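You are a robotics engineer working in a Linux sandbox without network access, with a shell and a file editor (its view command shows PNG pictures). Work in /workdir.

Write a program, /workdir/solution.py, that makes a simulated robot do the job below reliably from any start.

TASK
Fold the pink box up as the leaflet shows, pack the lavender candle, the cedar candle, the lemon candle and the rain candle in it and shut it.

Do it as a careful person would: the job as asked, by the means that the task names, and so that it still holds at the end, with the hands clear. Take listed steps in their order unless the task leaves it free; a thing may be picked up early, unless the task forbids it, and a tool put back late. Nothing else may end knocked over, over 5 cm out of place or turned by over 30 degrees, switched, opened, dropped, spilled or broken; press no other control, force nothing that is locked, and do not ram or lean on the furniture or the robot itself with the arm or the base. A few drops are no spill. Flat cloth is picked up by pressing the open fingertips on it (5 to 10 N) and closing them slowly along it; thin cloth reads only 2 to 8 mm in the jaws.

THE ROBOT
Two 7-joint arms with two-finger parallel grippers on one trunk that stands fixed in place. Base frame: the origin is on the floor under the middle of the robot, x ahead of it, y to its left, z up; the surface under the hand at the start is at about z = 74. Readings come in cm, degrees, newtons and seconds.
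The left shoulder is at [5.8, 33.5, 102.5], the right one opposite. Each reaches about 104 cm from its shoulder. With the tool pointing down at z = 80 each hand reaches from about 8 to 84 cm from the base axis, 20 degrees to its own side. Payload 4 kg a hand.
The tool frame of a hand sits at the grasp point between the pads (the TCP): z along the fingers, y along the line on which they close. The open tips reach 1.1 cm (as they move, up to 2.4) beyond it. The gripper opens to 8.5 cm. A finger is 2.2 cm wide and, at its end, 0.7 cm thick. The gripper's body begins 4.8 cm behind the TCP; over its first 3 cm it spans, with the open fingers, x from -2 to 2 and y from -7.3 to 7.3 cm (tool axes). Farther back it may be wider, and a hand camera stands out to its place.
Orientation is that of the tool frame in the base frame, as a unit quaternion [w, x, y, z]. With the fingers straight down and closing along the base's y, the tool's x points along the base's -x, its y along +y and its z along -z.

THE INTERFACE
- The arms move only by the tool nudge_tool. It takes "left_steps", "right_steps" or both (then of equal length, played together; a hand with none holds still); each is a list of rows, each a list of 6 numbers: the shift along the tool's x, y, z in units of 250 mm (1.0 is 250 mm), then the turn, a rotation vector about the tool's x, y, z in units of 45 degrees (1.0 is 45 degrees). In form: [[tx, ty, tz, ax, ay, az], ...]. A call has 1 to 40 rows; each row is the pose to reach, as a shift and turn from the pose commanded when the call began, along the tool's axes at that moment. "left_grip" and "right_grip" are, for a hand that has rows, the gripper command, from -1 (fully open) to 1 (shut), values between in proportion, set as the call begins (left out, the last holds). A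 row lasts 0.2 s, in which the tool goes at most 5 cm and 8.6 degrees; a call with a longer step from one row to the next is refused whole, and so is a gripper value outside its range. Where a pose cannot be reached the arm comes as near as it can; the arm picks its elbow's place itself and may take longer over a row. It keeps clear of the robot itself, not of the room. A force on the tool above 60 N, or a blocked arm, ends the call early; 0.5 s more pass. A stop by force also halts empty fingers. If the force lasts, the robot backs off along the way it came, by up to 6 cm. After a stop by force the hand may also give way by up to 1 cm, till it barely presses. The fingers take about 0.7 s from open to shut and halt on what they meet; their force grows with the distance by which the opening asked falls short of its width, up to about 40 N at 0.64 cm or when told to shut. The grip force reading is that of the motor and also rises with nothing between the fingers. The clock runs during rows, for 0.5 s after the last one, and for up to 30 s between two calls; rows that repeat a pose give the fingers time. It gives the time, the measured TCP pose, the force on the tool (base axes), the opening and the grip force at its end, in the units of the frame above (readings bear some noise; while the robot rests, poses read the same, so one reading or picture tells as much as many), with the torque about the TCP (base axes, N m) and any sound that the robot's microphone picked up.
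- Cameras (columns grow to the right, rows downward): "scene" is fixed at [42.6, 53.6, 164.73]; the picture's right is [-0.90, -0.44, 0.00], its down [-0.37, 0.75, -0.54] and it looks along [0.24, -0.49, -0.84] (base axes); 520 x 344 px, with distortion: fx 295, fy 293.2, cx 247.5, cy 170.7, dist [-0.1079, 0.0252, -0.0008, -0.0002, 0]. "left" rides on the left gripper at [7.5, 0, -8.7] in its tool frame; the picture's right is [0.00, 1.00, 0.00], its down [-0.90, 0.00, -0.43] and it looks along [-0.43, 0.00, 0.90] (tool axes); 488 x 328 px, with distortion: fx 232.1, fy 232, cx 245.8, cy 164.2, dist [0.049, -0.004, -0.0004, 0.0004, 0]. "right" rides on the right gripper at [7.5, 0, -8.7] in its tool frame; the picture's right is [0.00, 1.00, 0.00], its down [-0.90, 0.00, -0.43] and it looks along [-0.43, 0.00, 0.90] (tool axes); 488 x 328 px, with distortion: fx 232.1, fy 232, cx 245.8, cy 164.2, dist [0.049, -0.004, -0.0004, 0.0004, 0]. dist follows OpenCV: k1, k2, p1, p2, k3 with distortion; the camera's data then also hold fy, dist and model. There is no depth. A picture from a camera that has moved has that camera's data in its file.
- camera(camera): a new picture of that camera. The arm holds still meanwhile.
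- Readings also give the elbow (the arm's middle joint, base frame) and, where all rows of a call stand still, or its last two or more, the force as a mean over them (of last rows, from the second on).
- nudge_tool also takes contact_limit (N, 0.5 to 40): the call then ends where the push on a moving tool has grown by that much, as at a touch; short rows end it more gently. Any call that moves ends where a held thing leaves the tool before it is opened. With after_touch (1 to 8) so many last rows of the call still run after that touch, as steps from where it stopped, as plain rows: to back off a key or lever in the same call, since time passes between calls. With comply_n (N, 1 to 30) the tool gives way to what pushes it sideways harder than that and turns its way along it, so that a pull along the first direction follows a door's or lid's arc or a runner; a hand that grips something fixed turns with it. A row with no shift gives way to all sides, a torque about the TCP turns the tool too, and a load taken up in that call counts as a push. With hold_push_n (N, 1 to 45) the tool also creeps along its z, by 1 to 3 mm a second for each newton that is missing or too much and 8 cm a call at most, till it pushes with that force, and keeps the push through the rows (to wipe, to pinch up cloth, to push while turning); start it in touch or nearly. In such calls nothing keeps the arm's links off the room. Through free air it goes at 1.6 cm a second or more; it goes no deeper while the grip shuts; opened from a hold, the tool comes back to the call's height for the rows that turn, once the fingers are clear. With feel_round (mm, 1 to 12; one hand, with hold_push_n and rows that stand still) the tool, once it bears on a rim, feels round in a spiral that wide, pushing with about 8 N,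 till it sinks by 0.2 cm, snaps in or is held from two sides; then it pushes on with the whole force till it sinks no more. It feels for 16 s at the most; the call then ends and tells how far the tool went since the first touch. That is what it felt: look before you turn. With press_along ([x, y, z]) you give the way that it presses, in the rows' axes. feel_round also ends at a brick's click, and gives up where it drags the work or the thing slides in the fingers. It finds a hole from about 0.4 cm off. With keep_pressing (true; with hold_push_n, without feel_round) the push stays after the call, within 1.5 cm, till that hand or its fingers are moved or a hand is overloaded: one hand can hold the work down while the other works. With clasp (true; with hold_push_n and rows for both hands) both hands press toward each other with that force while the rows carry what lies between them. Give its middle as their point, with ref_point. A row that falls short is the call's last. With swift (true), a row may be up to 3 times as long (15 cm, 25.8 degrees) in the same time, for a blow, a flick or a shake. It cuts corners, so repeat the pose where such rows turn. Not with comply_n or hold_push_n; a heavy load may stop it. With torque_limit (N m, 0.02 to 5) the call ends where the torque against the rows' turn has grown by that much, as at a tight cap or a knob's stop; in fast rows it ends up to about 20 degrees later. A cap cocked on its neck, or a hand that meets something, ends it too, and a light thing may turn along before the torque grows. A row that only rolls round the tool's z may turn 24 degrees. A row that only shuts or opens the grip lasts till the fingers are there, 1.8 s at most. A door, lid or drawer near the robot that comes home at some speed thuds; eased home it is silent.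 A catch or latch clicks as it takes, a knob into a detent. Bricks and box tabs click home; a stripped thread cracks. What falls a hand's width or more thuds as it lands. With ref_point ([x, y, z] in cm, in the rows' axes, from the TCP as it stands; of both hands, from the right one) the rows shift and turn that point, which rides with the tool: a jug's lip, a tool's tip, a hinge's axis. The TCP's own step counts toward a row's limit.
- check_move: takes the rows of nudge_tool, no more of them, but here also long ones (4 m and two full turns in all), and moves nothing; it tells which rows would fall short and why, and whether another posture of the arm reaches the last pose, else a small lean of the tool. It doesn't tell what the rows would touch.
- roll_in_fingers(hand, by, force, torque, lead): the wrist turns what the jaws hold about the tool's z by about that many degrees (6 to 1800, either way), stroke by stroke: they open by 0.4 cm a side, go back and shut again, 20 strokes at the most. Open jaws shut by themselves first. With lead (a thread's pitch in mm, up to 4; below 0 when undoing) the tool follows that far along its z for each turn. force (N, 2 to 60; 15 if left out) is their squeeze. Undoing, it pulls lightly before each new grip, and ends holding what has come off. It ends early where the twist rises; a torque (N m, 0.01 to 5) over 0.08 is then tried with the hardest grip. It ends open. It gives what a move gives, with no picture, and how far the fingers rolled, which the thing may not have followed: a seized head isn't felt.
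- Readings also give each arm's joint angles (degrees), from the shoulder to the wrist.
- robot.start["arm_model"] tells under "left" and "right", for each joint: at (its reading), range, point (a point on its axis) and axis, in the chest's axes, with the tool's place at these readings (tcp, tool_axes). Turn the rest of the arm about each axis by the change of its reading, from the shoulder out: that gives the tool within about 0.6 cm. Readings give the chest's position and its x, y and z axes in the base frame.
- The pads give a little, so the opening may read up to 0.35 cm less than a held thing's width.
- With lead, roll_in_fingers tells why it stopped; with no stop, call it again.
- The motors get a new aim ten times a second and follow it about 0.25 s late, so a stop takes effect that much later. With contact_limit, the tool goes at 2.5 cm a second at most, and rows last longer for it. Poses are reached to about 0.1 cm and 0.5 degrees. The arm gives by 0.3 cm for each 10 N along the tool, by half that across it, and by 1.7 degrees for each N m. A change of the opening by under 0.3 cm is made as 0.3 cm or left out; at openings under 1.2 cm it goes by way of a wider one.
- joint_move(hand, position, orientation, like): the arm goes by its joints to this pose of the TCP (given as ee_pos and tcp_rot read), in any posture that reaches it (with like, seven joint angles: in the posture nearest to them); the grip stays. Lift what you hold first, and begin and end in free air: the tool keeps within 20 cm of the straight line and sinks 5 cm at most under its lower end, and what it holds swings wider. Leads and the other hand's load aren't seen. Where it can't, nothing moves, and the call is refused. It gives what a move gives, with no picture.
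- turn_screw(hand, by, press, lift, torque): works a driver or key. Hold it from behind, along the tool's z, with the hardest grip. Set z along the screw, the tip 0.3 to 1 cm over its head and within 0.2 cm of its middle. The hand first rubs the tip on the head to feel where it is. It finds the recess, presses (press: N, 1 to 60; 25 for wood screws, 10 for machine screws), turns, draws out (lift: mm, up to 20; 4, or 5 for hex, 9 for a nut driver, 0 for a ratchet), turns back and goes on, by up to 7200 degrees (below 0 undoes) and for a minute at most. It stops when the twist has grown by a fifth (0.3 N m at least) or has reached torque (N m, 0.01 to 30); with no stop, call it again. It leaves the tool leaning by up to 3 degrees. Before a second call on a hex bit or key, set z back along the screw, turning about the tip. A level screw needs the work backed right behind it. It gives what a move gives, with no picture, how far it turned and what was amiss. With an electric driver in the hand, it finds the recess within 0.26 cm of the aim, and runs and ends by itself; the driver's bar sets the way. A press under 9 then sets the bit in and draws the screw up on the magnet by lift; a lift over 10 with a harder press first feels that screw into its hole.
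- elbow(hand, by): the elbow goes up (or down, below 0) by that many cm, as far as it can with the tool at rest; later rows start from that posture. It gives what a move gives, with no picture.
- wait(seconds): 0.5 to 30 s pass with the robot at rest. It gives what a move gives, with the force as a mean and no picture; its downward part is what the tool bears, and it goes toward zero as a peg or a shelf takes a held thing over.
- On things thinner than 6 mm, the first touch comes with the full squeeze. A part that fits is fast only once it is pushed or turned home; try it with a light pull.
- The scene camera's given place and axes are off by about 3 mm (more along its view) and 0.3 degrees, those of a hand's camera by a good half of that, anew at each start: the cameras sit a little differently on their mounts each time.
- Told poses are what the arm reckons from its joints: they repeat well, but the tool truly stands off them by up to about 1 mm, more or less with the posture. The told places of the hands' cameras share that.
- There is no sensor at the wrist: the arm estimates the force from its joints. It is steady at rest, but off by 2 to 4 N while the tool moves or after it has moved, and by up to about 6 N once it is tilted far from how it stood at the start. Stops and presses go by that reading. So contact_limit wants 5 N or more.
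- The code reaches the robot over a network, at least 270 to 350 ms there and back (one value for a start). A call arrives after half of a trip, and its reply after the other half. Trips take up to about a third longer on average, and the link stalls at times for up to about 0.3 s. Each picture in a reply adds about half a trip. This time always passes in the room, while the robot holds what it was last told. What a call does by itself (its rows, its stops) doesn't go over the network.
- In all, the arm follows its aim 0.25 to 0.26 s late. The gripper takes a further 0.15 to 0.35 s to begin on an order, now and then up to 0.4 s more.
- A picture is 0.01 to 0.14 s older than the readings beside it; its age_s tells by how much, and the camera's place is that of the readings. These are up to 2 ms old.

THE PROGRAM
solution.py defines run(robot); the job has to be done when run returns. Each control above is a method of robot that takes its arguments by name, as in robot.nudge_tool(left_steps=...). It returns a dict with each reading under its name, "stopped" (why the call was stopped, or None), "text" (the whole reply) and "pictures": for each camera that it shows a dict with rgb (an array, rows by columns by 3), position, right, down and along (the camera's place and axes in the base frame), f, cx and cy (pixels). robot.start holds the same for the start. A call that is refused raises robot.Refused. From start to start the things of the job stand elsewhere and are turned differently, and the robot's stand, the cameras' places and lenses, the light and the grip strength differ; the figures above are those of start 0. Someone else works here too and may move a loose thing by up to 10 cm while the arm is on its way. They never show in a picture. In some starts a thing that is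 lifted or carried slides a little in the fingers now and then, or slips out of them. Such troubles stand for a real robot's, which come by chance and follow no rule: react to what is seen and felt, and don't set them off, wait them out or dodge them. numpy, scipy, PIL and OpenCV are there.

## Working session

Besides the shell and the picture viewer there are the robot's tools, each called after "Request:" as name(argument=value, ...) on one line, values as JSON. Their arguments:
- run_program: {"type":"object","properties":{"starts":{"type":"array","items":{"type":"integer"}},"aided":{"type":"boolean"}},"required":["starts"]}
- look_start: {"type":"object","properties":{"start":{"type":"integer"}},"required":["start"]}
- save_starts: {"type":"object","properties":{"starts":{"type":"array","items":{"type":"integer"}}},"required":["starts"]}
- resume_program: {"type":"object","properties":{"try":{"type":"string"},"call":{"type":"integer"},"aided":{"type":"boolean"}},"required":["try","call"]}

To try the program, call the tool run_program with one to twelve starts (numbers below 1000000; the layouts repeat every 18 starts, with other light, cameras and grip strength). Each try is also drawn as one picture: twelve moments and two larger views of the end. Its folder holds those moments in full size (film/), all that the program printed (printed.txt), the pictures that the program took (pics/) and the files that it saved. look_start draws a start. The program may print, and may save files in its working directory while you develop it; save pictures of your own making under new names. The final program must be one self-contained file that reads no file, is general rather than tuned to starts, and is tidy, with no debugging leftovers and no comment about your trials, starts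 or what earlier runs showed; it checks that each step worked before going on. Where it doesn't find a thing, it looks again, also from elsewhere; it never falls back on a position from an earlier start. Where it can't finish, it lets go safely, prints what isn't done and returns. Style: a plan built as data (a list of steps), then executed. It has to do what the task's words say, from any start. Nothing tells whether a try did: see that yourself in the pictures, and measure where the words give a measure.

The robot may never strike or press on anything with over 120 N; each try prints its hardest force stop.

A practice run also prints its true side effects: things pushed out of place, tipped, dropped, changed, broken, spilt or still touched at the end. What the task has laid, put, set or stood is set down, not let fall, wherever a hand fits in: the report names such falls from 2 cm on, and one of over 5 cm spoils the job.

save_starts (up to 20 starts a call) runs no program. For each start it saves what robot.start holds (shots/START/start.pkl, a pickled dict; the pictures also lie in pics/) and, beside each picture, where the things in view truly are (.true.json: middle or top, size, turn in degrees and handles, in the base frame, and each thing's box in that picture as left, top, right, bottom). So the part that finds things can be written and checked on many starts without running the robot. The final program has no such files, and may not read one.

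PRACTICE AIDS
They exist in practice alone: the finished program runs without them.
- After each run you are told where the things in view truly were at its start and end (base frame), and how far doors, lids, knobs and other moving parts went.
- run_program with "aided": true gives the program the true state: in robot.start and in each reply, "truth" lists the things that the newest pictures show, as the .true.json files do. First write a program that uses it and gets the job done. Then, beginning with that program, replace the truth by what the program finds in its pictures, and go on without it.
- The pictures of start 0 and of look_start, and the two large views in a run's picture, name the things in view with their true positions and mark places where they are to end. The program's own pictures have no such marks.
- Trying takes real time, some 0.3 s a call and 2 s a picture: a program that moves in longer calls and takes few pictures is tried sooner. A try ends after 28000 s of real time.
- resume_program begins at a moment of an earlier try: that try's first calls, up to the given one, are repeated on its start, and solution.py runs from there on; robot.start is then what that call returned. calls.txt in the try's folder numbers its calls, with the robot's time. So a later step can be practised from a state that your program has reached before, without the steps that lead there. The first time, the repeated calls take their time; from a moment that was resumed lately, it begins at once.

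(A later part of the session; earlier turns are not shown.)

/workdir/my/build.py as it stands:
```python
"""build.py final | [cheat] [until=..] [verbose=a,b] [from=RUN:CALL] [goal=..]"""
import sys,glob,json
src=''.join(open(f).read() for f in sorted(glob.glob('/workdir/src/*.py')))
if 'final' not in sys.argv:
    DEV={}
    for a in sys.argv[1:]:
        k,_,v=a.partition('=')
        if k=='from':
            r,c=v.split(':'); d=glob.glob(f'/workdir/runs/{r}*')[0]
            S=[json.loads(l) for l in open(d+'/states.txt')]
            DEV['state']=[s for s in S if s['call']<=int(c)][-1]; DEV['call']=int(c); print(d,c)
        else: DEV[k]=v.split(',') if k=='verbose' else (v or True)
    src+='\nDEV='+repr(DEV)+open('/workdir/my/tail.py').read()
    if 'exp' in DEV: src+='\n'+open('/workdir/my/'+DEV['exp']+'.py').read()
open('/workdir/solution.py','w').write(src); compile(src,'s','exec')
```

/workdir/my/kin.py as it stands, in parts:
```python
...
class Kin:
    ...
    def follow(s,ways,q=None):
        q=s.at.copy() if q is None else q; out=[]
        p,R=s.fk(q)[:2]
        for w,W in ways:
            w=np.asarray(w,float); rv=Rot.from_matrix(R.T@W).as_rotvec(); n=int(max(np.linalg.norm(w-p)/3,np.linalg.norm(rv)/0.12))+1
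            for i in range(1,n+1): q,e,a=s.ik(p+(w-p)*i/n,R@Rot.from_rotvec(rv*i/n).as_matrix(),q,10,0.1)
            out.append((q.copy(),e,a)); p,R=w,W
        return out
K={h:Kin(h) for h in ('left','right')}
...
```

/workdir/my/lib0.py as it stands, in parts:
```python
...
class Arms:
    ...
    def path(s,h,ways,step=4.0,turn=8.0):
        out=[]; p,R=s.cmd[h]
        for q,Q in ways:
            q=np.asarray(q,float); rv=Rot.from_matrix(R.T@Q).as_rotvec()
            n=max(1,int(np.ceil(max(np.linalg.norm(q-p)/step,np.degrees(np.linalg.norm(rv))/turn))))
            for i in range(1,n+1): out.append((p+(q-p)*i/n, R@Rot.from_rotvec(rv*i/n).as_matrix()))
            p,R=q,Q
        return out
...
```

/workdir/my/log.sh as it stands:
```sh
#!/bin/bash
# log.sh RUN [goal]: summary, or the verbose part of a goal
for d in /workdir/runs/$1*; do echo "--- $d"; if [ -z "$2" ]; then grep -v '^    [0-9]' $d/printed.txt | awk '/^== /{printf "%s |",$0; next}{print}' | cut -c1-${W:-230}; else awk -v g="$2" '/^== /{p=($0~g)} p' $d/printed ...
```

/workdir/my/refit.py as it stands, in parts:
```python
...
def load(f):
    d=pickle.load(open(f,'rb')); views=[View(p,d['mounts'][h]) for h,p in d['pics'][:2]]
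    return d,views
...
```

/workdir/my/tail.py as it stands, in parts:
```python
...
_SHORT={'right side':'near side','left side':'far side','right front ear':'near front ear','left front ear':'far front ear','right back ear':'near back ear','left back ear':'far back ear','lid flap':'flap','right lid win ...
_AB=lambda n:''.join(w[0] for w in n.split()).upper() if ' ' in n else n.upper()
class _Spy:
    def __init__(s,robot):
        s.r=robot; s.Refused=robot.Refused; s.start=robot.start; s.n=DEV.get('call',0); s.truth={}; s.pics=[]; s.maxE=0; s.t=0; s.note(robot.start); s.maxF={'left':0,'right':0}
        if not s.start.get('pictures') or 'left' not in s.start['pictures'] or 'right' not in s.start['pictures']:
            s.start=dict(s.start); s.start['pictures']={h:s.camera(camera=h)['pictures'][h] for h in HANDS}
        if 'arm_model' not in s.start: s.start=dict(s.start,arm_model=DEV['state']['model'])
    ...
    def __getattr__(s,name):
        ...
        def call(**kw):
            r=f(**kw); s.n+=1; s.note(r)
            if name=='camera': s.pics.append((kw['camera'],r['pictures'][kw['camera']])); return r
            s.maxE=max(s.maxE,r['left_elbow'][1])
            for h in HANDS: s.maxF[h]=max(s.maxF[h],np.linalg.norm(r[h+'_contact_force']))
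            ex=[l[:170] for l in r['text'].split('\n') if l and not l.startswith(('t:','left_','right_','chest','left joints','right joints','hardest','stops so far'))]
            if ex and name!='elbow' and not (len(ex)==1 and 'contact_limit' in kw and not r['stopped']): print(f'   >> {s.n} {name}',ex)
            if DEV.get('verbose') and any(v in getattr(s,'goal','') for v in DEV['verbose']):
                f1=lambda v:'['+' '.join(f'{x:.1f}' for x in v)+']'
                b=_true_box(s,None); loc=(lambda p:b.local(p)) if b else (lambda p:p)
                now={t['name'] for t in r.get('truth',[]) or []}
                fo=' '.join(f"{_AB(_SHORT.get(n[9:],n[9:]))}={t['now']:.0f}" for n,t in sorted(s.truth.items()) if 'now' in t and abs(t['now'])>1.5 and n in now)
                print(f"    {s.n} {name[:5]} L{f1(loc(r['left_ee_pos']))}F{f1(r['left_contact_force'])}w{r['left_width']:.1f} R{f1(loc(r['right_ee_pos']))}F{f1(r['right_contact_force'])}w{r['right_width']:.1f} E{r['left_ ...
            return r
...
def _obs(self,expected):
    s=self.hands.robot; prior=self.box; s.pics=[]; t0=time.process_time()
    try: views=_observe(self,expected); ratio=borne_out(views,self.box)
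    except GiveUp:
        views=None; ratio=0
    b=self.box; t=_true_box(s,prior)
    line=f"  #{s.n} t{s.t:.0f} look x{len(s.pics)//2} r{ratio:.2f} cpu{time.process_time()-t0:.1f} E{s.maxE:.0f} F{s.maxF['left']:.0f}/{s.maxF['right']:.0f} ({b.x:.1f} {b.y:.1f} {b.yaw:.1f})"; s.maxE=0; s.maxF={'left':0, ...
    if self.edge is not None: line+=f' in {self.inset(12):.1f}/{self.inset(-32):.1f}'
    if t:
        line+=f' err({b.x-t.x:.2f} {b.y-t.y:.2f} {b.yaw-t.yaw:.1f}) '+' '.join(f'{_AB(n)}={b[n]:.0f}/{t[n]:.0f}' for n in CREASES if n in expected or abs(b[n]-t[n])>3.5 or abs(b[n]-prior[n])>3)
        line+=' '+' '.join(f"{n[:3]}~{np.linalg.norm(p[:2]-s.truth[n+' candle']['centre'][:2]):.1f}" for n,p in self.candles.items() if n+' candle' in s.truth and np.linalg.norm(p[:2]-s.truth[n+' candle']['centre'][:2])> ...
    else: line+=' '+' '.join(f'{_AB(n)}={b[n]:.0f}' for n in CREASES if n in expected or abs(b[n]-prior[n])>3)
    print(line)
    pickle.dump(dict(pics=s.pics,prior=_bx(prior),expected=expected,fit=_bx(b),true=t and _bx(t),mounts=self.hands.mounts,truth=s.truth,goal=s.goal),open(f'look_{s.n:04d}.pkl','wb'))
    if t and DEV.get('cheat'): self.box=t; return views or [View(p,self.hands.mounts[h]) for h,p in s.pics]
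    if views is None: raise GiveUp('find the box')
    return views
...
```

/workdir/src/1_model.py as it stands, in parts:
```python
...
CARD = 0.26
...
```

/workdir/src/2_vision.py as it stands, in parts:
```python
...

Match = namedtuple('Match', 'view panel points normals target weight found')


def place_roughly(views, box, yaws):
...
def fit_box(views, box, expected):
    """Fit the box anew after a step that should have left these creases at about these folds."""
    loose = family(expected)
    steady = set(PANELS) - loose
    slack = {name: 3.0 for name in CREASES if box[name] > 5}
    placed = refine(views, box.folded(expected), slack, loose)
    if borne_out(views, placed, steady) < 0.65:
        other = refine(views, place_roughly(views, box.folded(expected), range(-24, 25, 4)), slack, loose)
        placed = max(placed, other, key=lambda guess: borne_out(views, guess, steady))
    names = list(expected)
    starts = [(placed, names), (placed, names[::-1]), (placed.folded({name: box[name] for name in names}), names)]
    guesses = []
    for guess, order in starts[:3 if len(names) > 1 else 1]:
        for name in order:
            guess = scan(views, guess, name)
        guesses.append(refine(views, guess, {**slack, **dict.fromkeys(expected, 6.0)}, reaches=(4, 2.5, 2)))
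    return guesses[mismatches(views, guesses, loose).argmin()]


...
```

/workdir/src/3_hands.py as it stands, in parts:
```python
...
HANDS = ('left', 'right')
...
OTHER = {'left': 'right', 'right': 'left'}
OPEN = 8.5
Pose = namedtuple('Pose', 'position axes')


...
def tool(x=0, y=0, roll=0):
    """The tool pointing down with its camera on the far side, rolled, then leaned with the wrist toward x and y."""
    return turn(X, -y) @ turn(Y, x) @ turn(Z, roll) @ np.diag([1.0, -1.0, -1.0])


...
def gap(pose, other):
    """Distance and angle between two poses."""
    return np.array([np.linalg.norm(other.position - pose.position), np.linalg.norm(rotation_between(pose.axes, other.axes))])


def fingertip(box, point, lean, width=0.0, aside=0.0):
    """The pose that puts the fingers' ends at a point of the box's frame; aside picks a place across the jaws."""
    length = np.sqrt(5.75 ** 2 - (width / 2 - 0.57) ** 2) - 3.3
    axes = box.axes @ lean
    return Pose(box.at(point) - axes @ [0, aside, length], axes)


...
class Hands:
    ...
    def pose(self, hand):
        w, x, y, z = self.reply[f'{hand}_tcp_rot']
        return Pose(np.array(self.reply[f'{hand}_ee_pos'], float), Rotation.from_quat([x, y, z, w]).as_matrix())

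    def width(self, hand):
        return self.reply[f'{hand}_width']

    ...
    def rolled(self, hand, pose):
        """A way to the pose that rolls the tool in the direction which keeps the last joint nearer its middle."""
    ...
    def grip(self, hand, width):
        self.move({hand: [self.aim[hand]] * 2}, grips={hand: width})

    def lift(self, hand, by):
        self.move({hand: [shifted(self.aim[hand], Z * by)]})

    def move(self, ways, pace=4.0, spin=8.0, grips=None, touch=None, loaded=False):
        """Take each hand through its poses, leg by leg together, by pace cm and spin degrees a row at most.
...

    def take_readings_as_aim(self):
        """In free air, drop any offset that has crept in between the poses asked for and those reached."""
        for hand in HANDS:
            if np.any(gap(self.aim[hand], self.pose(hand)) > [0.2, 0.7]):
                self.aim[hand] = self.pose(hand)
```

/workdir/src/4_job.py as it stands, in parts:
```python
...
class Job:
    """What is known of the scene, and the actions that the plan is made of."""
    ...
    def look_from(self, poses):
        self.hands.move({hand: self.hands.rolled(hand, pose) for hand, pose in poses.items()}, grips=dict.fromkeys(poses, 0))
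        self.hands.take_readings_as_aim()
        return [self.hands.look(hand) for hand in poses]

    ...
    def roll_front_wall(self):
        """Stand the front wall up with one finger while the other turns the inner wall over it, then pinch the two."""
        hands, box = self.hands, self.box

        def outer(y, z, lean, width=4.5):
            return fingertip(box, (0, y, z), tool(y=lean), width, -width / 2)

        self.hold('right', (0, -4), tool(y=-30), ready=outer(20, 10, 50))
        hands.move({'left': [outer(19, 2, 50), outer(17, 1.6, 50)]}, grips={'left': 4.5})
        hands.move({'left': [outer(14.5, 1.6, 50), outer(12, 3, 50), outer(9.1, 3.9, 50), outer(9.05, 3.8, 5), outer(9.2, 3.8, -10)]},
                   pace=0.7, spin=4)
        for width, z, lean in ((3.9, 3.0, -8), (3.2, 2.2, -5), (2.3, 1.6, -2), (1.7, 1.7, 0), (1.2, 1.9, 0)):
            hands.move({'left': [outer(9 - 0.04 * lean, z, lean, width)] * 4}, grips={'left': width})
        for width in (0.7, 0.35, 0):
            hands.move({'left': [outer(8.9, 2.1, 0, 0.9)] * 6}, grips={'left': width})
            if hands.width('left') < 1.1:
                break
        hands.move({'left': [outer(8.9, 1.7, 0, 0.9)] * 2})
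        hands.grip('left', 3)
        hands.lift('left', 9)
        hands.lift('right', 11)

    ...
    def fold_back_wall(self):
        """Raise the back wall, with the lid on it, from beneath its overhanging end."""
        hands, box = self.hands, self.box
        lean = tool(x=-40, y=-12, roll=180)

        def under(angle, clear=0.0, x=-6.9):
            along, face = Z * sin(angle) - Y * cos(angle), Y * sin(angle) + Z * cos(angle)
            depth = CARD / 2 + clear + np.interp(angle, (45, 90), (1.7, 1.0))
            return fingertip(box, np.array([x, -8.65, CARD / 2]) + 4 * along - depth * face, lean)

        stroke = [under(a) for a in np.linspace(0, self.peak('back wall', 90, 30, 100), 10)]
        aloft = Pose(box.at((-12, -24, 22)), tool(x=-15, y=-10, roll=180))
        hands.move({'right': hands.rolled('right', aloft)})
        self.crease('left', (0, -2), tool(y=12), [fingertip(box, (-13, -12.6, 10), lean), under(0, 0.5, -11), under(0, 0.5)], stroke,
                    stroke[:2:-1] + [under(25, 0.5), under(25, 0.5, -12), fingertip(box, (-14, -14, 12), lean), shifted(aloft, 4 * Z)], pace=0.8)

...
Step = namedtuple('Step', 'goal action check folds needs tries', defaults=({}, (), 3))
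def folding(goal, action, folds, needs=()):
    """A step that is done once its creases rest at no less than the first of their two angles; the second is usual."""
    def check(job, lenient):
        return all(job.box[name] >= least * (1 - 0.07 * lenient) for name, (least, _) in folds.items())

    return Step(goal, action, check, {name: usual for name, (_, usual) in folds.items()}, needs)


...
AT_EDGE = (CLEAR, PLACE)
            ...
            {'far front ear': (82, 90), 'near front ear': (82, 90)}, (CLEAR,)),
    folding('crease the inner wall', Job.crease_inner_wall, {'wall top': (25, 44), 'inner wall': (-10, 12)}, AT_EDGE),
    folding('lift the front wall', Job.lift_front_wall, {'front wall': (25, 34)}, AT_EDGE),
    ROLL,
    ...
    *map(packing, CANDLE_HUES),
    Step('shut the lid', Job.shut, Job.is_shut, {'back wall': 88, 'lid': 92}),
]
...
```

View /workdir/runs/036_start3/film.png

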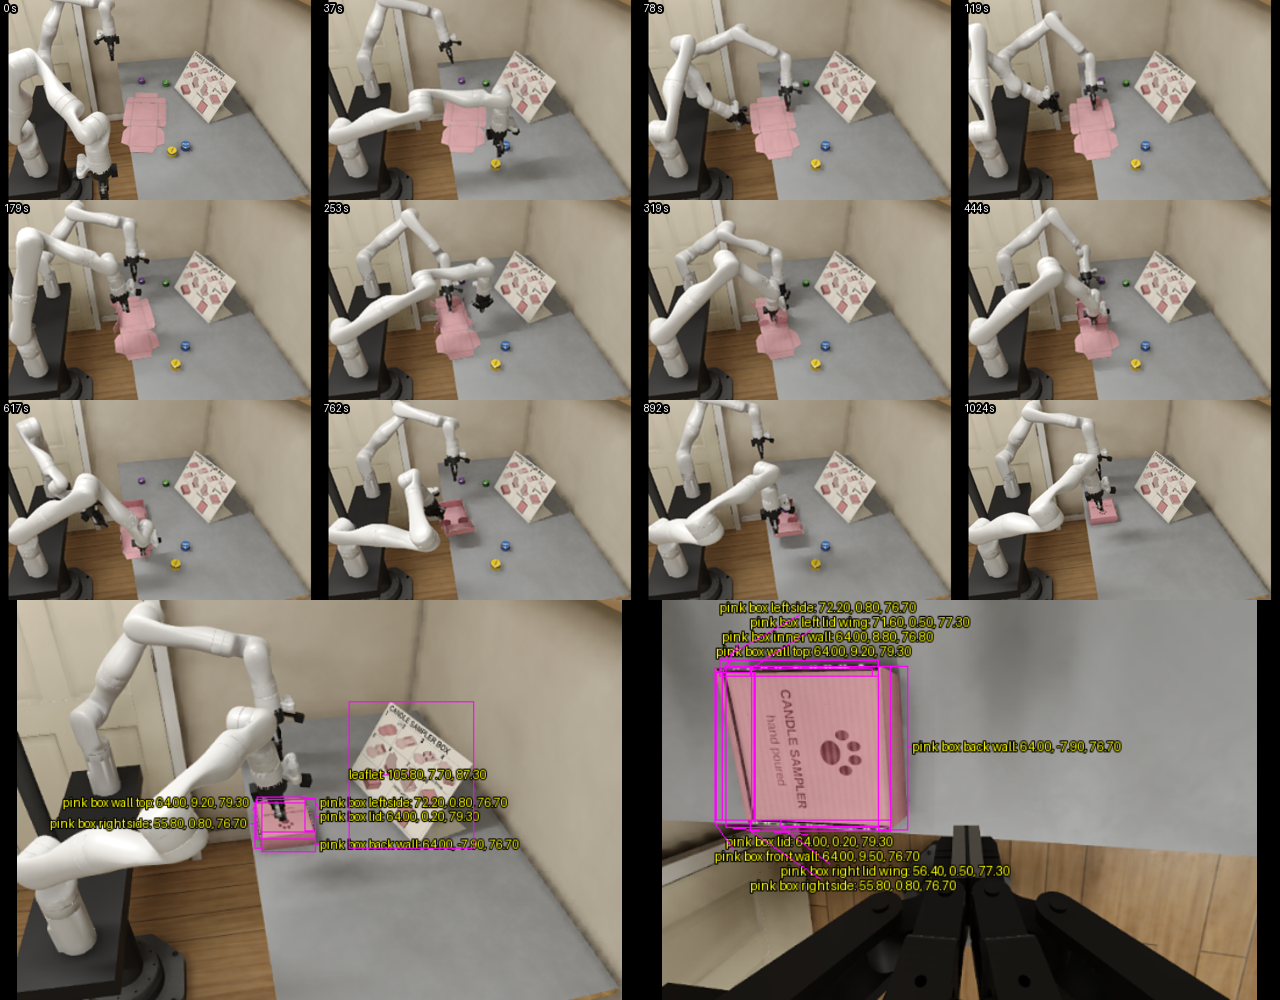

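```bash
cd /workdir; python3 - <<'EOF'
import pickle,glob
for i in range(18):
    s=pickle.load(open(f'shots/{i}/start.pkl','rb'))
    print(i,[round(x) for x in s['left_joint angles']],[round(x) for x in s['right_joint angles']],[round(x) for x in s['left_elbow']],[round(x) for x in s['right_elbow']],[round(x) for x in s['left_ee_pos']],[round(x) for x in s['right_ee_pos']])
EOF
W=170 my/log.sh 036_start3 roll | head -52
```

```text
0 [-19, 23, -40, 92, 15, 70, 156] [-9, 33, -47, 81, 24, 77, 141] [21, 39, 142] [28, -37, 138] [48, 26, 100] [52, -17, 100]
1 [-4, 31, -42, 74, 20, 82, 143] [-44, 5, 2, 95, 0, 80, -134] [27, 35, 139] [8, -36, 144] [52, 16, 104] [30, -58, 108]
2 [-27, 38, -58, 84, 32, 77, 147] [0, 32, -40, 72, 20, 82, 143] [28, 45, 136] [28, -34, 138] [54, 28, 98] [52, -14, 103]
3 [-13, 23, -40, 81, 15, 81, 154] [-36, 25, 9, 86, -4, 69, -134] [22, 37, 141] [20, -44, 140] [49, 23, 105] [41, -65, 98]
4 [10, 22, -29, 84, 10, 77, 141] [-17, 32, -50, 90, 26, 70, 143] [21, 31, 142] [27, -40, 138] [45, 11, 104] [50, -22, 97]
5 [-27, 32, -60, 92, 28, 73, 142] [-30, 22, -72, 89, 21, 84, 138] [25, 44, 139] [19, -41, 142] [48, 25, 99] [41, -20, 108]
6 [139, -45, 81, 86, 45, 99, 128] [4, 33, -32, 78, 18, 74, 143] [29, 51, 133] [29, -32, 138] [47, 27, 107] [53, -14, 98]
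7 [-9, 24, -32, 87, 13, 73, 155] [-26, 26, 17, 86, -8, 69, -136] [22, 36, 141] [22, -42, 140] [49, 23, 101] [44, -62, 98]
8 [-9, 22, -30, 86, 11, 75, 158] [6, 32, -30, 73, 16, 79, 144] [21, 36, 142] [28, -31, 138] [49, 24, 103] [53, -12, 101]
9 [-9, 25, -38, 79, 15, 81, 151] [-8, 33, -45, 83, 24, 73, 141] [23, 36, 141] [28, -37, 138] [50, 21, 105] [52, -17, 98]
10 [3, 15, -27, 88, 7, 79, 149] [-24, 28, -57, 84, 23, 80, 147] [17, 33, 143] [23, -42, 140] [43, 17, 106] [49, -24, 104]
11 [-9, 29, -39, 86, 18, 72, 148] [-35, 25, 11, 86, -5, 70, -134] [26, 37, 140] [20, -44, 140] [50, 20, 99] [41, -65, 99]
12 [138, -45, 81, 87, 45, 98, 128] [-2, 21, -42, 82, 14, 82, 140] [29, 52, 133] [20, -34, 142] [47, 27, 107] [44, -14, 107]
13 [-12, 29, -44, 83, 21, 76, 146] [-15, 31, -49, 87, 24, 73, 143] [26, 38, 139] [27, -39, 139] [51, 20, 101] [50, -21, 99]
14 [133, -47, 80, 95, 46, 94, 127] [4, 21, -36, 82, 12, 81, 140] [27, 55, 132] [21, -32, 142] [46, 29, 103] [44, -12, 106]
15 [-6, 32, -42, 81, 21, 75, 143] [-5, 19, -42, 84, 13, 83, 142] [28, 36, 138] [19, -35, 142] [52, 17, 100] [43, -15, 108]
16 [-29, 26, -52, 80, 20, 84, 157] [12, 21, -26, 77, 9, 84, 142] [21, 42, 141] [21, -30, 142] [50, 30, 106] [45, -11, 108]
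17 [-22, 30, -55, 89, 26, 74, 144] [-7, 19, -44, 87, 13, 79, 142] [25, 41, 139] [19, -35, 142] [49, 23, 100] [43, -16, 106]
--- /workdir/runs/036_start3
== 190 roll the front wall over the ears
    191 nudge L[1.6 15.2 17.0]F[-1.1 -2.4 -0.9]w0.0 R[-1.3 -11.3 17.1]F[0.4 0.6 -2.2]w0.0 E32 (57.4 0.6 0.0) FW=34 IW=21 FBE=89 FFE=88 NBE=88 NFE=88 NS=81 WT=39
    192 nudge L[0.8 17.7 15.1]F[-2.2 -2.9 -0.2]w0.0 R[-0.7 -8.3 15.1]F[-0.1 0.2 -1.3]w0.0 E37 (57.4 0.6 0.0) FW=34 IW=21 FBE=89 FFE=88 FS=82 NBE=88 NFE=88 NS=81 WT=39
    193 nudge L[-0.0 20.0 13.2]F[-0.5 -2.4 -1.8]w0.0 R[-0.1 -5.4 13.1]F[-1.3 -1.8 -3.5]w0.0 E41 (57.4 0.6 0.0) FW=34 IW=21 FBE=89 FFE=88 FS=82 NBE=88 NFE=88 NS=81 WT=39
    194 nudge L[-0.0 20.0 13.2]F[-0.6 -2.3 -1.8]w0.0 R[-0.1 -5.2 3.4]F[-0.5 -0.6 -1.2]w0.0 E41 (57.4 0.6 0.0) FW=34 IW=21 FBE=89 FFE=88 FS=82 NBE=88 NFE=88 NS=81 WT=39
    195 nudge L[-0.2 20.0 13.2]F[-0.5 -2.3 -1.7]w0.0 R[-0.1 -5.3 2.5]F[-5.2 -4.6 15.6]w0.0 E41 (57.5 0.7 -0.2) FW=34 IW=21 FBE=89 FFE=88 FS=82 NBE=88 NFE=88 NS=81 WT=39
    196 nudge L[-0.1 17.1 4.7]F[-2.5 -0.8 0.0]w4.5 R[-0.1 -5.3 2.5]F[-5.0 -4.5 15.9]w0.0 E42 (57.5 0.7 0.0) FW=34 IW=21 FBE=89 FFE=88 FS=82 NBE=88 NFE=88 NS=81 WT=39
    197 nudge L[-0.1 6.4 5.8]F[-0.8 1.9 5.8]w4.7 R[-0.1 -5.3 2.4]F[-4.1 -3.8 15.2]w0.0 E8 (57.5 0.7 0.0) FW=91 IW=48 FBE=89 FFE=94 FS=88 NBE=88 NFE=94 NS=88 WT=74
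    198 nudge L[-0.1 6.8 5.2]F[-0.4 -0.5 3.8]w3.9 R[-0.1 -5.3 2.4]F[-4.1 -4.0 15.5]w0.0 E9 (57.5 0.7 0.0) FW=90 IW=46 FBE=89 FFE=93 FS=89 NBE=88 NFE=93 NS=89 WT=87
    199 nudge L[-0.1 7.1 4.5]F[-0.1 -0.4 1.6]w3.3 R[-0.1 -5.3 2.4]F[-3.8 -3.7 15.3]w0.0 E10 (57.5 0.7 0.0) FW=90 IW=48 FBE=89 FFE=92 FS=90 NBE=88 NFE=91 NS=90 WT=96
   >> 200 nudge_tool ['stopped in row 3 (left hand): the held thing left the tool; the commanded pose is now the measured one']
    200 nudge L[-0.1 7.6 4.0]F[-0.6 -1.2 -0.2]w2.4 R[-0.1 -5.3 2.6]F[-0.1 -1.3 2.1]w0.0 E12 (57.5 0.7 0.2) FW=90 IW=60 FBE=89 FFE=90 FS=90 NBE=88 NFE=90 NS=90 WT=97
    201 nudge L[-0.1 7.6 4.0]F[0.1 -3.2 1.1]w2.4 R[-0.1 -5.3 2.4]F[-4.0 -3.0 14.8]w0.0 E12 (57.6 0.7 0.3) FW=90 IW=60 FBE=89 FFE=90 FS=90 NBE=88 NFE=90 NS=90 WT=97
    202 nudge L[-0.1 7.8 4.1]F[-0.9 -3.9 -3.1]w2.1 R[-0.1 -5.3 2.4]F[-4.1 -1.9 14.9]w0.0 E13 (57.6 0.9 0.3) FW=89 IW=72 FBE=89 FFE=90 FS=89 NBE=88 NFE=90 NS=89 WT=90
    203 nudge L[-0.2 7.9 4.2]F[2.4 -5.5 -4.9]w1.9 R[-0.1 -5.3 2.4]F[-3.8 -1.6 14.8]w0.0 E13 (57.6 0.9 0.3) FW=89 IW=80 FBE=89 FFE=90 FS=89 NBE=88 NFE=90 NS=89 WT=85
    204 nudge L[-0.1 8.0 4.3]F[2.9 -5.5 -5.9]w1.8 R[-0.1 -5.3 2.5]F[-3.8 -1.4 15.3]w0.0 E13 (57.6 0.9 0.3) FW=89 IW=85 FBE=89 FFE=90 FS=89 NBE=88 NFE=90 NS=89 WT=82
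    205 nudge L[-0.1 8.0 4.3]F[2.8 -5.2 -5.9]w1.8 R[-0.1 -5.3 2.5]F[-3.7 -1.2 15.1]w0.0 E13 (57.6 1.0 0.3) FW=89 IW=87 FBE=89 FFE=90 FS=89 NBE=88 NFE=90 NS=89 WT=80
    206 nudge L[-0.2 8.0 4.3]F[2.8 -4.8 -6.0]w1.7 R[-0.1 -5.2 2.5]F[-4.1 0.1 15.7]w0.0 E13 (57.6 1.0 0.3) FW=89 IW=88 FBE=89 FFE=90 FS=89 NBE=88 NFE=90 NS=89 WT=79
    207 nudge L[-0.2 8.1 4.1]F[0.6 -2.7 -0.4]w1.7 R[-0.1 -5.2 2.4]F[-3.6 0.5 14.5]w0.0 E13 (57.6 1.0 0.3) FW=89 IW=90 FBE=89 FFE=90 FS=89 NBE=88 NFE=90 NS=89 WT=78
    208 nudge L[-0.2 8.1 4.2]F[0.7 -1.1 0.9]w3.0 R[-0.1 -5.2 2.4]F[-3.5 0.6 14.6]w0.0 E13 (57.6 1.0 0.3) FW=88 IW=83 FBE=89 FFE=89 FS=88 NBE=88 NFE=89 NS=88 WT=75
    209 nudge L[-0.2 8.1 13.2]F[-0.3 0.4 -1.2]w3.0 R[-0.1 -5.2 2.4]F[-3.6 0.5 14.8]w0.0 E15 (57.7 1.0 0.3) FW=52 IW=52 FBE=89 FFE=88 FS=84 NBE=88 NFE=88 NS=85 WT=56
    210 nudge L[-0.1 8.2 13.1]F[-0.5 -0.8 -1.1]w3.0 R[-0.2 -5.4 12.4]F[-0.7 -0.2 -2.5]w0.0 E15 (57.6 0.8 0.3) FW=52 IW=52 FBE=89 FFE=88 FS=84 NBE=88 NFE=88 NS=85 WT=56
    211 nudge L[4.0 7.7 23.0]F[0.1 -0.1 -1.8]w0.0 R[-3.3 -20.1 22.9]F[-2.5 1.2 -2.1]w0.0 E19 (57.6 0.8 0.3) FW=52 IW=52 FFE=88 FS=84 NBE=88 NFE=88 WT=56
  #213 t476 look x1 r0.91 cpu2.2 E42 F9/17 (57.6 0.7 0.3) in 4.1/4.3 err(0.04 -0.10 -0.1) FW=54/52 WT=53/56 IW=53/52 NS=86/85 
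== 213 roll the front wall over the ears
    214 nudge L[1.3 15.9 16.5]F[-1.5 -2.2 -1.9]w0.0 R[-1.1 -10.2 16.2]F[-0.9 -0.8 -1.2]w0.0 E32 (57.6 0.8 0.3) FW=52 IW=52 FBE=89 FFE=88 FS=84 NBE=88 NFE=88 NS=85 WT=56
    215 nudge L[0.7 18.1 14.8]F[-1.0 -2.2 -1.3]w0.0 R[-0.5 -7.7 14.6]F[-0.7 -2.2 -2.2]w0.0 E35 (57.6 0.8 0.3) FW=52 IW=52 FBE=89 FFE=88 FS=84 NBE=88 NFE=88 NS=85 WT=56
    216 nudge L[0.0 20.1 13.2]F[-1.1 -2.8 -0.9]w0.0 R[-0.0 -5.3 13.0]F[-1.2 -0.5 -2.5]w0.0 E39 (57.6 0.8 0.3) FW=52 IW=52 FBE=89 FFE=88 FS=84 NBE=88 NFE=88 NS=85 WT=56
    217 nudge L[0.0 20.1 13.2]F[-1.3 -2.9 -0.5]w0.0 R[-0.0 -5.2 3.3]F[-0.2 -0.7 -2.8]w0.0 E39 (57.6 0.8 0.3) FW=52 IW=52 FBE=89 FFE=88 FS=84 NBE=88 NFE=88 NS=85 WT=56
    218 nudge L[-0.1 20.1 13.2]F[-1.4 -2.9 -0.5]w0.0 R[-0.1 -5.3 2.5]F[-5.0 -5.2 15.3]w0.0 E39 (57.6 0.8 0.3) FW=51 IW=52 FBE=89 FFE=88 FS=84 NBE=88 NFE=88 NS=85 WT=56
    219 nudge L[-0.0 17.2 4.8]F[-0.9 -1.0 -1.6]w4.5 R[-0.0 -5.3 2.5]F[-4.8 -5.1 15.7]w0.0 E38 (57.6 0.9 0.3) FW=51 IW=52 FBE=89 FFE=88 FS=84 NBE=88 NFE=88 NS=85 WT=56
    220 nudge L[-0.1 6.6 5.7]F[0.7 1.0 2.2]w4.5 R[0.0 -5.3 2.4]F[-3.9 -4.4 14.9]w0.0 E7 (57.7 0.9 0.3) FW=88 IW=69 FBE=89 FFE=91 FS=86 NBE=88 NFE=91 NS=86 WT=59
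    221 nudge L[-0.1 7.1 5.0]F[0.3 -0.5 3.0]w3.8 R[0.0 -5.3 2.4]F[-3.9 -4.7 15.2]w0.0 E8 (57.7 0.9 0.3) FW=88 IW=76 FBE=89 FFE=90 FS=87 NBE=88 NFE=90 NS=87 WT=65
    222 nudge L[-0.1 7.4 4.5]F[-0.2 -0.4 1.1]w3.1 R[0.0 -5.3 2.4]F[-3.8 -4.5 15.2]w0.0 E9 (57.7 0.9 0.3) FW=89 IW=79 FBE=89 FFE=90 FS=88 NBE=88 NFE=90 NS=88 WT=72
    223 nudge L[-0.0 7.8 4.0]F[0.9 -2.5 -0.9]w2.4 R[0.0 -5.3 2.4]F[-3.8 -4.5 15.2]w0.0 E10 (57.7 0.9 0.5) FW=88 IW=84 FBE=89 FFE=90 FS=88 NBE=88 NFE=90 NS=88 WT=77
   >> 224 nudge_tool ['stopped in row 4 (left hand): the held thing left the tool; the commanded pose is now the measured one']
    224 nudge L[-0.1 8.0 4.1]F[-2.0 -0.9 -2.0]w1.7 R[-0.0 -5.3 2.5]F[0.0 0.0 1.6]w0.0 E11 (57.7 0.9 0.5) FW=89 IW=91 FBE=89 FFE=90 FS=88 NBE=88 NFE=90 NS=88 WT=77
    225 nudge L[-0.2 8.0 4.1]F[-1.0 -0.9 -2.2]w1.8 R[-0.0 -5.3 2.5]F[-3.2 -3.4 16.5]w0.0 E11 (57.7 0.9 0.5) FW=89 IW=91 FBE=89 FFE=90 FS=88 NBE=88 NFE=90 NS=88 WT=77
    226 nudge L[-0.2 8.1 4.3]F[0.9 -4.4 -1.5]w1.5 R[-0.0 -5.3 2.5]F[-2.6 -2.6 16.1]w0.0 E11 (57.7 1.0 0.5) FW=89 IW=98 FBE=89 FFE=90 FS=88 NBE=88 NFE=90 NS=88 WT=74
    227 nudge L[-0.2 8.3 4.4]F[-0.6 1.1 -7.3]w0.9 R[0.0 -5.3 2.5]F[-1.7 -2.7 14.9]w0.0 E11 (57.7 1.1 0.3) FW=90 IW=109 FBE=89 FFE=90 FS=88 NBE=88 NFE=90 NS=88 WT=71
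    228 nudge L[-0.2 8.3 4.4]F[-2.5 1.6 -1.6]w0.9 R[-0.0 -5.3 2.5]F[-1.3 -2.6 14.5]w0.0 E11 (57.8 1.1 0.3) FW=90 IW=109 FBE=89 FFE=90 FS=88 NBE=88 NFE=90 NS=88 WT=71
    229 nudge L[-0.3 8.2 4.2]F[-1.5 0.3 -1.0]w3.0 R[0.0 -5.3 2.5]F[-1.3 -2.5 14.6]w0.0 E11 (57.8 1.1 0.3) FW=90 IW=104 FBE=89 FFE=90 FS=88 NBE=88 NFE=90 NS=88 WT=75
    230 nudge L[-0.3 8.2 13.2]F[-1.3 -0.8 -2.8]w3.0 R[0.0 -5.3 2.5]F[-1.3 -2.5 14.5]w0.0 E13 (57.8 1.1 0.3) FW=90 IW=103 FBE=89 FFE=90 FS=88 NBE=88 NFE=90 NS=88 WT=76
    231 nudge L[-0.0 8.4 13.1]F[0.2 -1.7 -0.3]w3.0 R[-0.1 -5.2 12.3]F[0.0 0.4 -3.0]w0.0 E13 (57.6 0.9 0.3) FW=90 IW=103 FBE=89 FFE=90 FS=88 NBE=88 NFE=90 NS=88 WT=76
    232 nudge L[4.0 7.9 23.0]F[-1.2 -0.4 -1.5]w0.0 R[-3.2 -20.0 22.9]F[-0.4 0.9 -3.0]w0.0 E18 (57.6 0.9 0.3) FW=90 IW=103 FFE=90 FS=88 NBE=88 NFE=90 WT=76
  #234 t519 look x1 r0.90 cpu2.3 E39 F7/17 (57.6 0.9 0.5) in 4.1/4.5 err(-0.00 -0.05 0.2) FW=90/90 WT=120/76 IW=57/103 NS=90/88 NFE=83/90 FS=89/88 FFE=83/90 
```

```bash
cd /workdir; cat > my/x1.py <<'EOF'
def experiment(job):
    hands, box = job.hands, job.box
    def outer(y, z, lean, width=4.5):
        return fingertip(box, (0, y, z), tool(y=lean), width, -width / 2)
    hands.aim['right']=fingertip(box, (0,-4, CARD + abs(tool(y=-30)[2]) @ (1.1, 0.72, 0)-1.2), tool(y=-30))
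    hands.move({'right':[hands.aim['right']]})
    for _ in range(4):
        hands.move({'left': [outer(9, 1.4, 0, 2.6)] * 4}, grips={'left': 2.6})
        hands.move({'left': [outer(9, 1.5, 0, 1.3)] * 4 + [outer(8.9, 1.7, 0, 0.9)] * 3}, grips={'left': 0.4})
        if hands.width('left') < 1.1:
            break
    hands.grip('left', 3)
    hands.lift('left', 9)
    hands.lift('right', 11)
EOF
python3 my/build.py cheat from=036_start3:203 exp=x1
```

```text
/workdir/runs/036_start3 203
```

Request:
resume_program(try="036_start3", call=203, aided=true)

```text
start 3: the program ran to its end; ended at 473 s after 8 calls; force stops 0; side effects: none; picture: runs/037_start3/film.png
truly, at the start (base frame, cm): pink box middle [66.5, 3.5, 74.1], turned 168.0 degrees; lavender candle middle [69.1, 36.0, 75.7], turned 100.0 degrees; pink box inside top [66.5, 3.3, 74.3], turned 168.0 degrees; cedar candle middle [85.8, 29.5, 75.7], turned -109.0 degrees; lemon candle middle [74.7, -33.9, 75.7], turned -125.0 degrees; rain candle middle [82.9, -31.3, 75.7], turned -11.0 degrees; pink box right front ear middle [58.4, 16.7, 74.1], turned to -0.0 degrees (shut 90.0, open 0.0); pink box right side middle [56.0, 5.7, 74.1], turned to -0.0 degrees (shut 90.0, open 0.0); pink box wall top middle [69.5, 17.3, 74.1], turned to -0.0 degrees (shut 90.0, open 0.0); pink box inner wall middle [70.1, 20.0, 74.1], turned to -0.0 degrees (shut 90.0, open 0.0); pink box front wall middle [68.9, 14.4, 74.1], turned to -0.0 degrees (shut 90.0, open 0.0); pink box right back ear middle [53.7, -5.2, 74.1], turned to 0.0 degrees (shut 90.0, open 0.0); pink box left front ear middle [79.3, 12.2, 74.1], turned to -0.0 degrees (shut 90.0, open 0.0)
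truly, at the end (base frame, cm): pink box middle [57.6, 0.8, 74.1], turned -180.0 degrees; lavender candle middle [69.1, 36.0, 75.7], turned 100.0 degrees; pink box inside top [57.6, 0.6, 74.3], turned -180.0 degrees; cedar candle middle [85.8, 29.5, 75.7], turned -109.0 degrees; lemon candle middle [74.4, -42.5, 75.7], turned -125.0 degrees; rain candle middle [82.9, -31.3, 75.7], turned -11.0 degrees; pink box wall top middle [57.5, 9.1, 79.3], turned to 77.3 degrees (shut 90.0, open 0.0); pink box inner wall middle [57.5, 8.8, 76.9], turned to 101.7 degrees (shut 90.0, open 0.0); pink box front wall middle [57.5, 9.5, 76.7], turned to 89.6 degrees (shut 90.0, open 0.0); pink box right back ear middle [52.3, -7.6, 76.8], turned to 88.0 degrees (shut 90.0, open 0.0); pink box left back ear middle [63.0, -7.5, 76.8], turned to 89.2 degrees (shut 90.0, open 0.0); pink box left front ear middle [62.8, 9.2, 76.8], turned to 89.6 degrees (shut 90.0, open 0.0); pink box back wall middle [57.6, -10.4, 74.1], turned to 0.0 degrees (shut 90.0, open 0.0); pink box right side middle [49.4, 0.8, 76.7], turned to 88.6 degrees (shut 90.0, open 0.0); pink box left side middle [65.8, 0.8, 76.7], turned to 88.6 degrees (shut 90.0, open 0.0); pink box lid middle [57.7, -21.1, 74.1], turned to -0.0 degrees (shut 90.0, open 0.0)
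truly, parts that move: pink box right front ear turns from 90 (shut) to 0 (open) degrees: -0 at the start, -49 to 167.4 on the way, 89.6 at the end; pink box right side turns from 90 (shut) to 0 (open) degrees: -0 at the start, -0 to 153.7 on the way, 88.6 at the end; pink box wall top turns from 90 (shut) to 0 (open) degrees: -0 at the start, -0.1 to 97.1 on the way, 77.3 at the end; pink box inner wall turns from 90 (shut) to 0 (open) degrees: -0 at the start, -0 to 107.9 on the way, 101.7 at the end; pink box front wall turns from 90 (shut) to 0 (open) degrees: -0 at the start, -0 to 90.6 on the way, 89.6 at the end; pink box right back ear turns from 90 (shut) to 0 (open) degrees: 0 at the start, -49 to 167.1 on the way, 88 at the end; pink box left front ear turns from 90 (shut) to 0 (open) degrees: -0 at the start, -30.1 to 166.5 on the way, 89.6 at the end; pink box lid flap turns from 90 (shut) to 0 (open) degrees: 0 at the start, 0 to 0.2 on the way, 0.2 at the end
    206 nudge L[-0.2 7.9 4.2]F[2.4 -5.0 -4.8]w1.9 R[-0.1 -5.3 2.5]F[-3.6 -1.2 14.7]w0.0 E13 (57.6 0.9 0.3) FW=89 IW=82 FBE=89 FFE=90 FS=89 NBE=88 NFE=90 NS=89 WT=84
    207 nudge L[-0.1 7.6 4.1]F[-2.1 0.7 3.0]w2.6 R[-0.1 -5.3 2.4]F[-3.4 -1.7 14.4]w0.0 E12 (57.6 0.9 0.3) FW=88 IW=73 FBE=89 FFE=90 FS=89 NBE=88 NFE=90 NS=89 WT=84
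    208 nudge L[-0.2 8.3 4.2]F[-1.2 -1.0 -3.3]w0.9 R[-0.0 -5.3 2.5]F[-2.5 -2.2 15.3]w0.0 E13 (57.7 1.0 0.0) FW=90 IW=108 FBE=89 FFE=90 FS=88 NBE=88 NFE=90 NS=88 WT=72
    209 nudge L[-0.3 8.3 4.3]F[1.0 -1.3 -0.9]w3.0 R[-0.1 -5.3 2.4]F[-2.6 -2.2 14.3]w0.0 E13 (57.7 1.0 0.0) FW=90 IW=103 FBE=89 FFE=90 FS=88 NBE=88 NFE=90 NS=88 WT=76
    210 nudge L[-0.2 8.1 13.4]F[0.2 0.8 -1.6]w3.0 R[-0.1 -5.3 2.4]F[-2.5 -2.3 14.3]w0.0 E15 (57.7 1.0 0.0) FW=90 IW=102 FBE=89 FFE=90 FS=89 NBE=88 NFE=90 NS=89 WT=77
    211 nudge L[-0.0 8.3 13.3]F[-0.1 0.7 -3.2]w3.0 R[-0.2 -5.4 12.4]F[-0.4 0.7 -2.2]w0.0 E14 (57.6 0.8 0.2) FW=90 IW=102 FBE=89 FFE=90 FS=89 NBE=88 NFE=90 NS=89 WT=77
```

```bash
cd /workdir; python3 - <<'EOF'
p='/workdir/src/4_job.py'; s=open(p).read()
a=s.index("        for width, z, lean in ((3.9, 3.0, -8)"); b=s.index("        hands.grip('left', 3)\n")
s=s[:a]+'''        for width, z, lean in ((3.9, 3.0, -8), (3.2, 2.2, -5), (2.3, 1.6, -2), (1.2, 1.8, 0)):
            hands.move({'left': [outer(9 - 0.04 * lean, z, lean, width)] * 4}, grips={'left': width})
        for _ in range(4):
            hands.move({'left': [outer(9, 1.4, 0, 2.6)] * 4}, grips={'left': 2.6})
            hands.move({'left': [outer(9, 1.5, 0, 1.3)] * 4 + [outer(8.9, 1.7, 0, 0.9)] * 3}, grips={'left': 0.4})
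            if hands.width('left') < 1.1:
                break
'''+s[b:]
s=s.replace('''        """Stand the front wall up with one finger while the other turns the inner wall over it, then pinch the two."""''',
'''        """Stand the front wall up with one finger while the other turns the inner wall over it, then pinch the two.

        The inner wall has to ride up a little on its tabs, which the pads' friction hinders, so the pinch is taken afresh.
        """''')
s=s.replace("lean = tool(x=-40, y=-12, roll=180)","lean = tool(x=-40, y=8, roll=180)").replace("tool(x=-15, y=-10, roll=180))","tool(x=-15, roll=180))")
s=s.replace("""    folding('crease the inner wall', Job.crease_inner_wall, {'wall top': (25, 44), 'inner wall': (-10, 12)}, AT_EDGE),
""","""    Step('crease the inner wall', Job.crease_inner_wall, lambda job, _: job.box['wall top'] + job.box['inner wall'] > 40,
         {'wall top': 40, 'inner wall': 20}, AT_EDGE),
""")
s=s.replace("{'back wall': 88, 'lid': 92}","{'back wall': 88, 'lid': 92, 'flap': 88}")
s=s.replace('''        self.hands.move({hand: self.hands.rolled(hand, pose) for hand, pose in poses.items()}, grips=dict.fromkeys(poses, 0))
        self.hands.take_readings_as_aim()
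''','''        self.hands.move({hand: self.hands.rolled(hand, pose) for hand, pose in poses.items()}, grips=dict.fromkeys(poses, 0))
        self.hands.settle()
''').replace("hands.take_readings_as_aim()","hands.settle()")
open(p,'w').write(s)
p='/workdir/src/3_hands.py'; s=open(p).read()
a=s.index("    def take_readings_as_aim(")
s=s[:a]+'''    def settle(self):
        """In free air: undo a shoulder that is turned over, and drop any offset between the poses asked for and reached."""
        for hand in HANDS:
            if self.reply[f'{hand}_joint angles'][1] < -10:
                try:
                    self.reply = self.robot.joint_move(hand=hand, position=self.reply[f'{hand}_ee_pos'],
                                                       orientation=self.reply[f'{hand}_tcp_rot'], like=USUAL_POSTURE)
                    self.aim[hand] = self.pose(hand)
                except self.robot.Refused as refusal:
                    print(f'the {hand} arm keeps its posture: {refusal}')
            if np.any(gap(self.aim[hand], self.pose(hand)) > [0.2, 0.7]):
                self.aim[hand] = self.pose(hand)
'''
s=s.replace("OPEN = 8.5\n","OPEN = 8.5\nUSUAL_POSTURE = [-15, 30, -45, 85, 20, 75, 0]\n")
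open(p,'w').write(s)
p='/workdir/src/2_vision.py'; s=open(p).read()
s=s.replace("    names = list(expected)\n","    names = [name for name in expected if name not in UNSCANNED]\n")
s=s.replace("Match = namedtuple('Match', 'view panel points normals target weight found')\n","Match = namedtuple('Match', 'view panel points normals target weight found')\nUNSCANNED = ('wall top',)  # too narrow to be told from the inner wall that hangs on it\n")
open(p,'w').write(s)
p='/workdir/my/tail.py'; s=open(p).read()
s=s.replace("""            for h in HANDS: s.maxF[h]=""","""            for h in HANDS:
                for j,(q,rg) in enumerate(zip(r[h+'_joint angles'],s.start['arm_model'][h]['range'])):
                    m=min(q-rg[0],rg[1]-q)
                    if m<12: s.near[h[0].upper()+str(j+1)]=min(m,s.near.get(h[0].upper()+str(j+1),99))
            if name=='joint_move': print('   joint_move',kw['hand'],[round(x) for x in r[kw['hand']+'_joint angles']])
            for h in HANDS: s.maxF[h]=""").replace("s.maxE=0; s.t=0;","s.maxE=0; s.near={}; s.t=0;")
s=s.replace("    print(line)\n","    print(line+''.join(f' !{k}:{v:.0f}' for k,v in s.near.items())); s.near={}\n")
s=s.replace("_AB=lambda n:''.join","_AB=lambda n:n[0].upper()+'G' if 'wing' in n else ''.join")
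s=s.replace("l[:170] for l in r['text']","l.replace('the force on the tool changed by as much as was asked','touch').split('; the commanded pose')[0][:170] for l in r['text']")
open(p,'w').write(s)
p='/workdir/my/refit.py'; s=open(p).read()
s=s.replace("AB=lambda n:''.join","AB=lambda n:n[0].upper()+'G' if 'wing' in n else ''.join")
open(p,'w').write(s)
EOF
python3 my/refit.py 'runs/036_start3/look_0[1-4]*.pkl' bad; grep -n "J7\|USUAL" src/3_hands.py; python3 - <<'EOF'
import sys; sys.path.insert(0,'/workdir/my')
from kin import *
import glob
src=''.join(open(f).read() for f in sorted(glob.glob('/workdir/src/*.py'))); G={}; exec(src,G)
for h,y,a,l in (('left',8,4,0),('right',-20,-3,-12)):
    o=K[h].follow([(np.array([55+a,y,97]),G['tool'](x=l,y=10*(1 if h=='left' else -1),roll=90)),(np.array([55+a,y,97]),G['tool'](x=l,y=10*(1 if h=='left' else -1)))])
    print(h,np.degrees(o[-1][0]).round(),o[-1][1:])
    o=K[h].follow([(np.array([55+a,y,97]),G['tool'](x=l,y=10*(1 if h=='left' else -1),roll=-90)),(np.array([55+a,y,97]),G['tool'](x=l,y=10*(1 if h=='left' else -1)))])
    print(h,np.degrees(o[-1][0]).round(),o[-1][1:])
EOF
```

```text
036_start3/look_0111 fold up the far side     r0.92/0.91 m[755. 779.] 2.0s err(0.01 -0.05 0.1) FS=84/84 FFE=-18/-27 FBE=-27/-27
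036_start3/look_0190 lift the front wall      r0.89/0.88 m[888. 895.] 0.5s err(0.07 -0.03 -0.1) FW=28/34 WT=45/39 IW=26/21 NFE=92/88
036_start3/look_0234 roll the front wall over r0.91/0.90 m[814. 854.] 1.4s err(0.00 -0.05 0.2) FW=90/90 WT=75/76 IW=99/103 NFE=83/90 FFE=83/90
036_start3/look_0240 press the tabs home      r0.91/0.91 m[790. 821.] 0.4s err(-0.00 -0.07 0.1) WT=90/85 IW=90/94
29 looks
9:USUAL_POSTURE = [-15, 30, -45, 85, 20, 75, 0]
192:                                                       orientation=self.reply[f'{hand}_tcp_rot'], like=USUAL_POSTURE)
left [ 16.  13. -24. 138. 116.   7. 175.] (np.float64(20.649885827550595), np.float64(42.22766470846154))
left [ 19.  38.  -2.  66.  -9.  72. -18.] (np.float64(0.00010278111318328938), np.float64(0.0003253001615256746))
right [  3.  19. -11. 102.  -5.  46. -11.] (np.float64(3.2088738346749477e-06), np.float64(4.620527391754019e-06))
right [   3.   70. -129.  145.   70.  117.  174.] (np.float64(20.688647160227188), np.float64(37.596931829687065))
```

```bash
cd /workdir; python3 my/build.py "verbose=roll,tabs,flap,back wall,push,pack,shut,move the"
```

```text
(no output)
```

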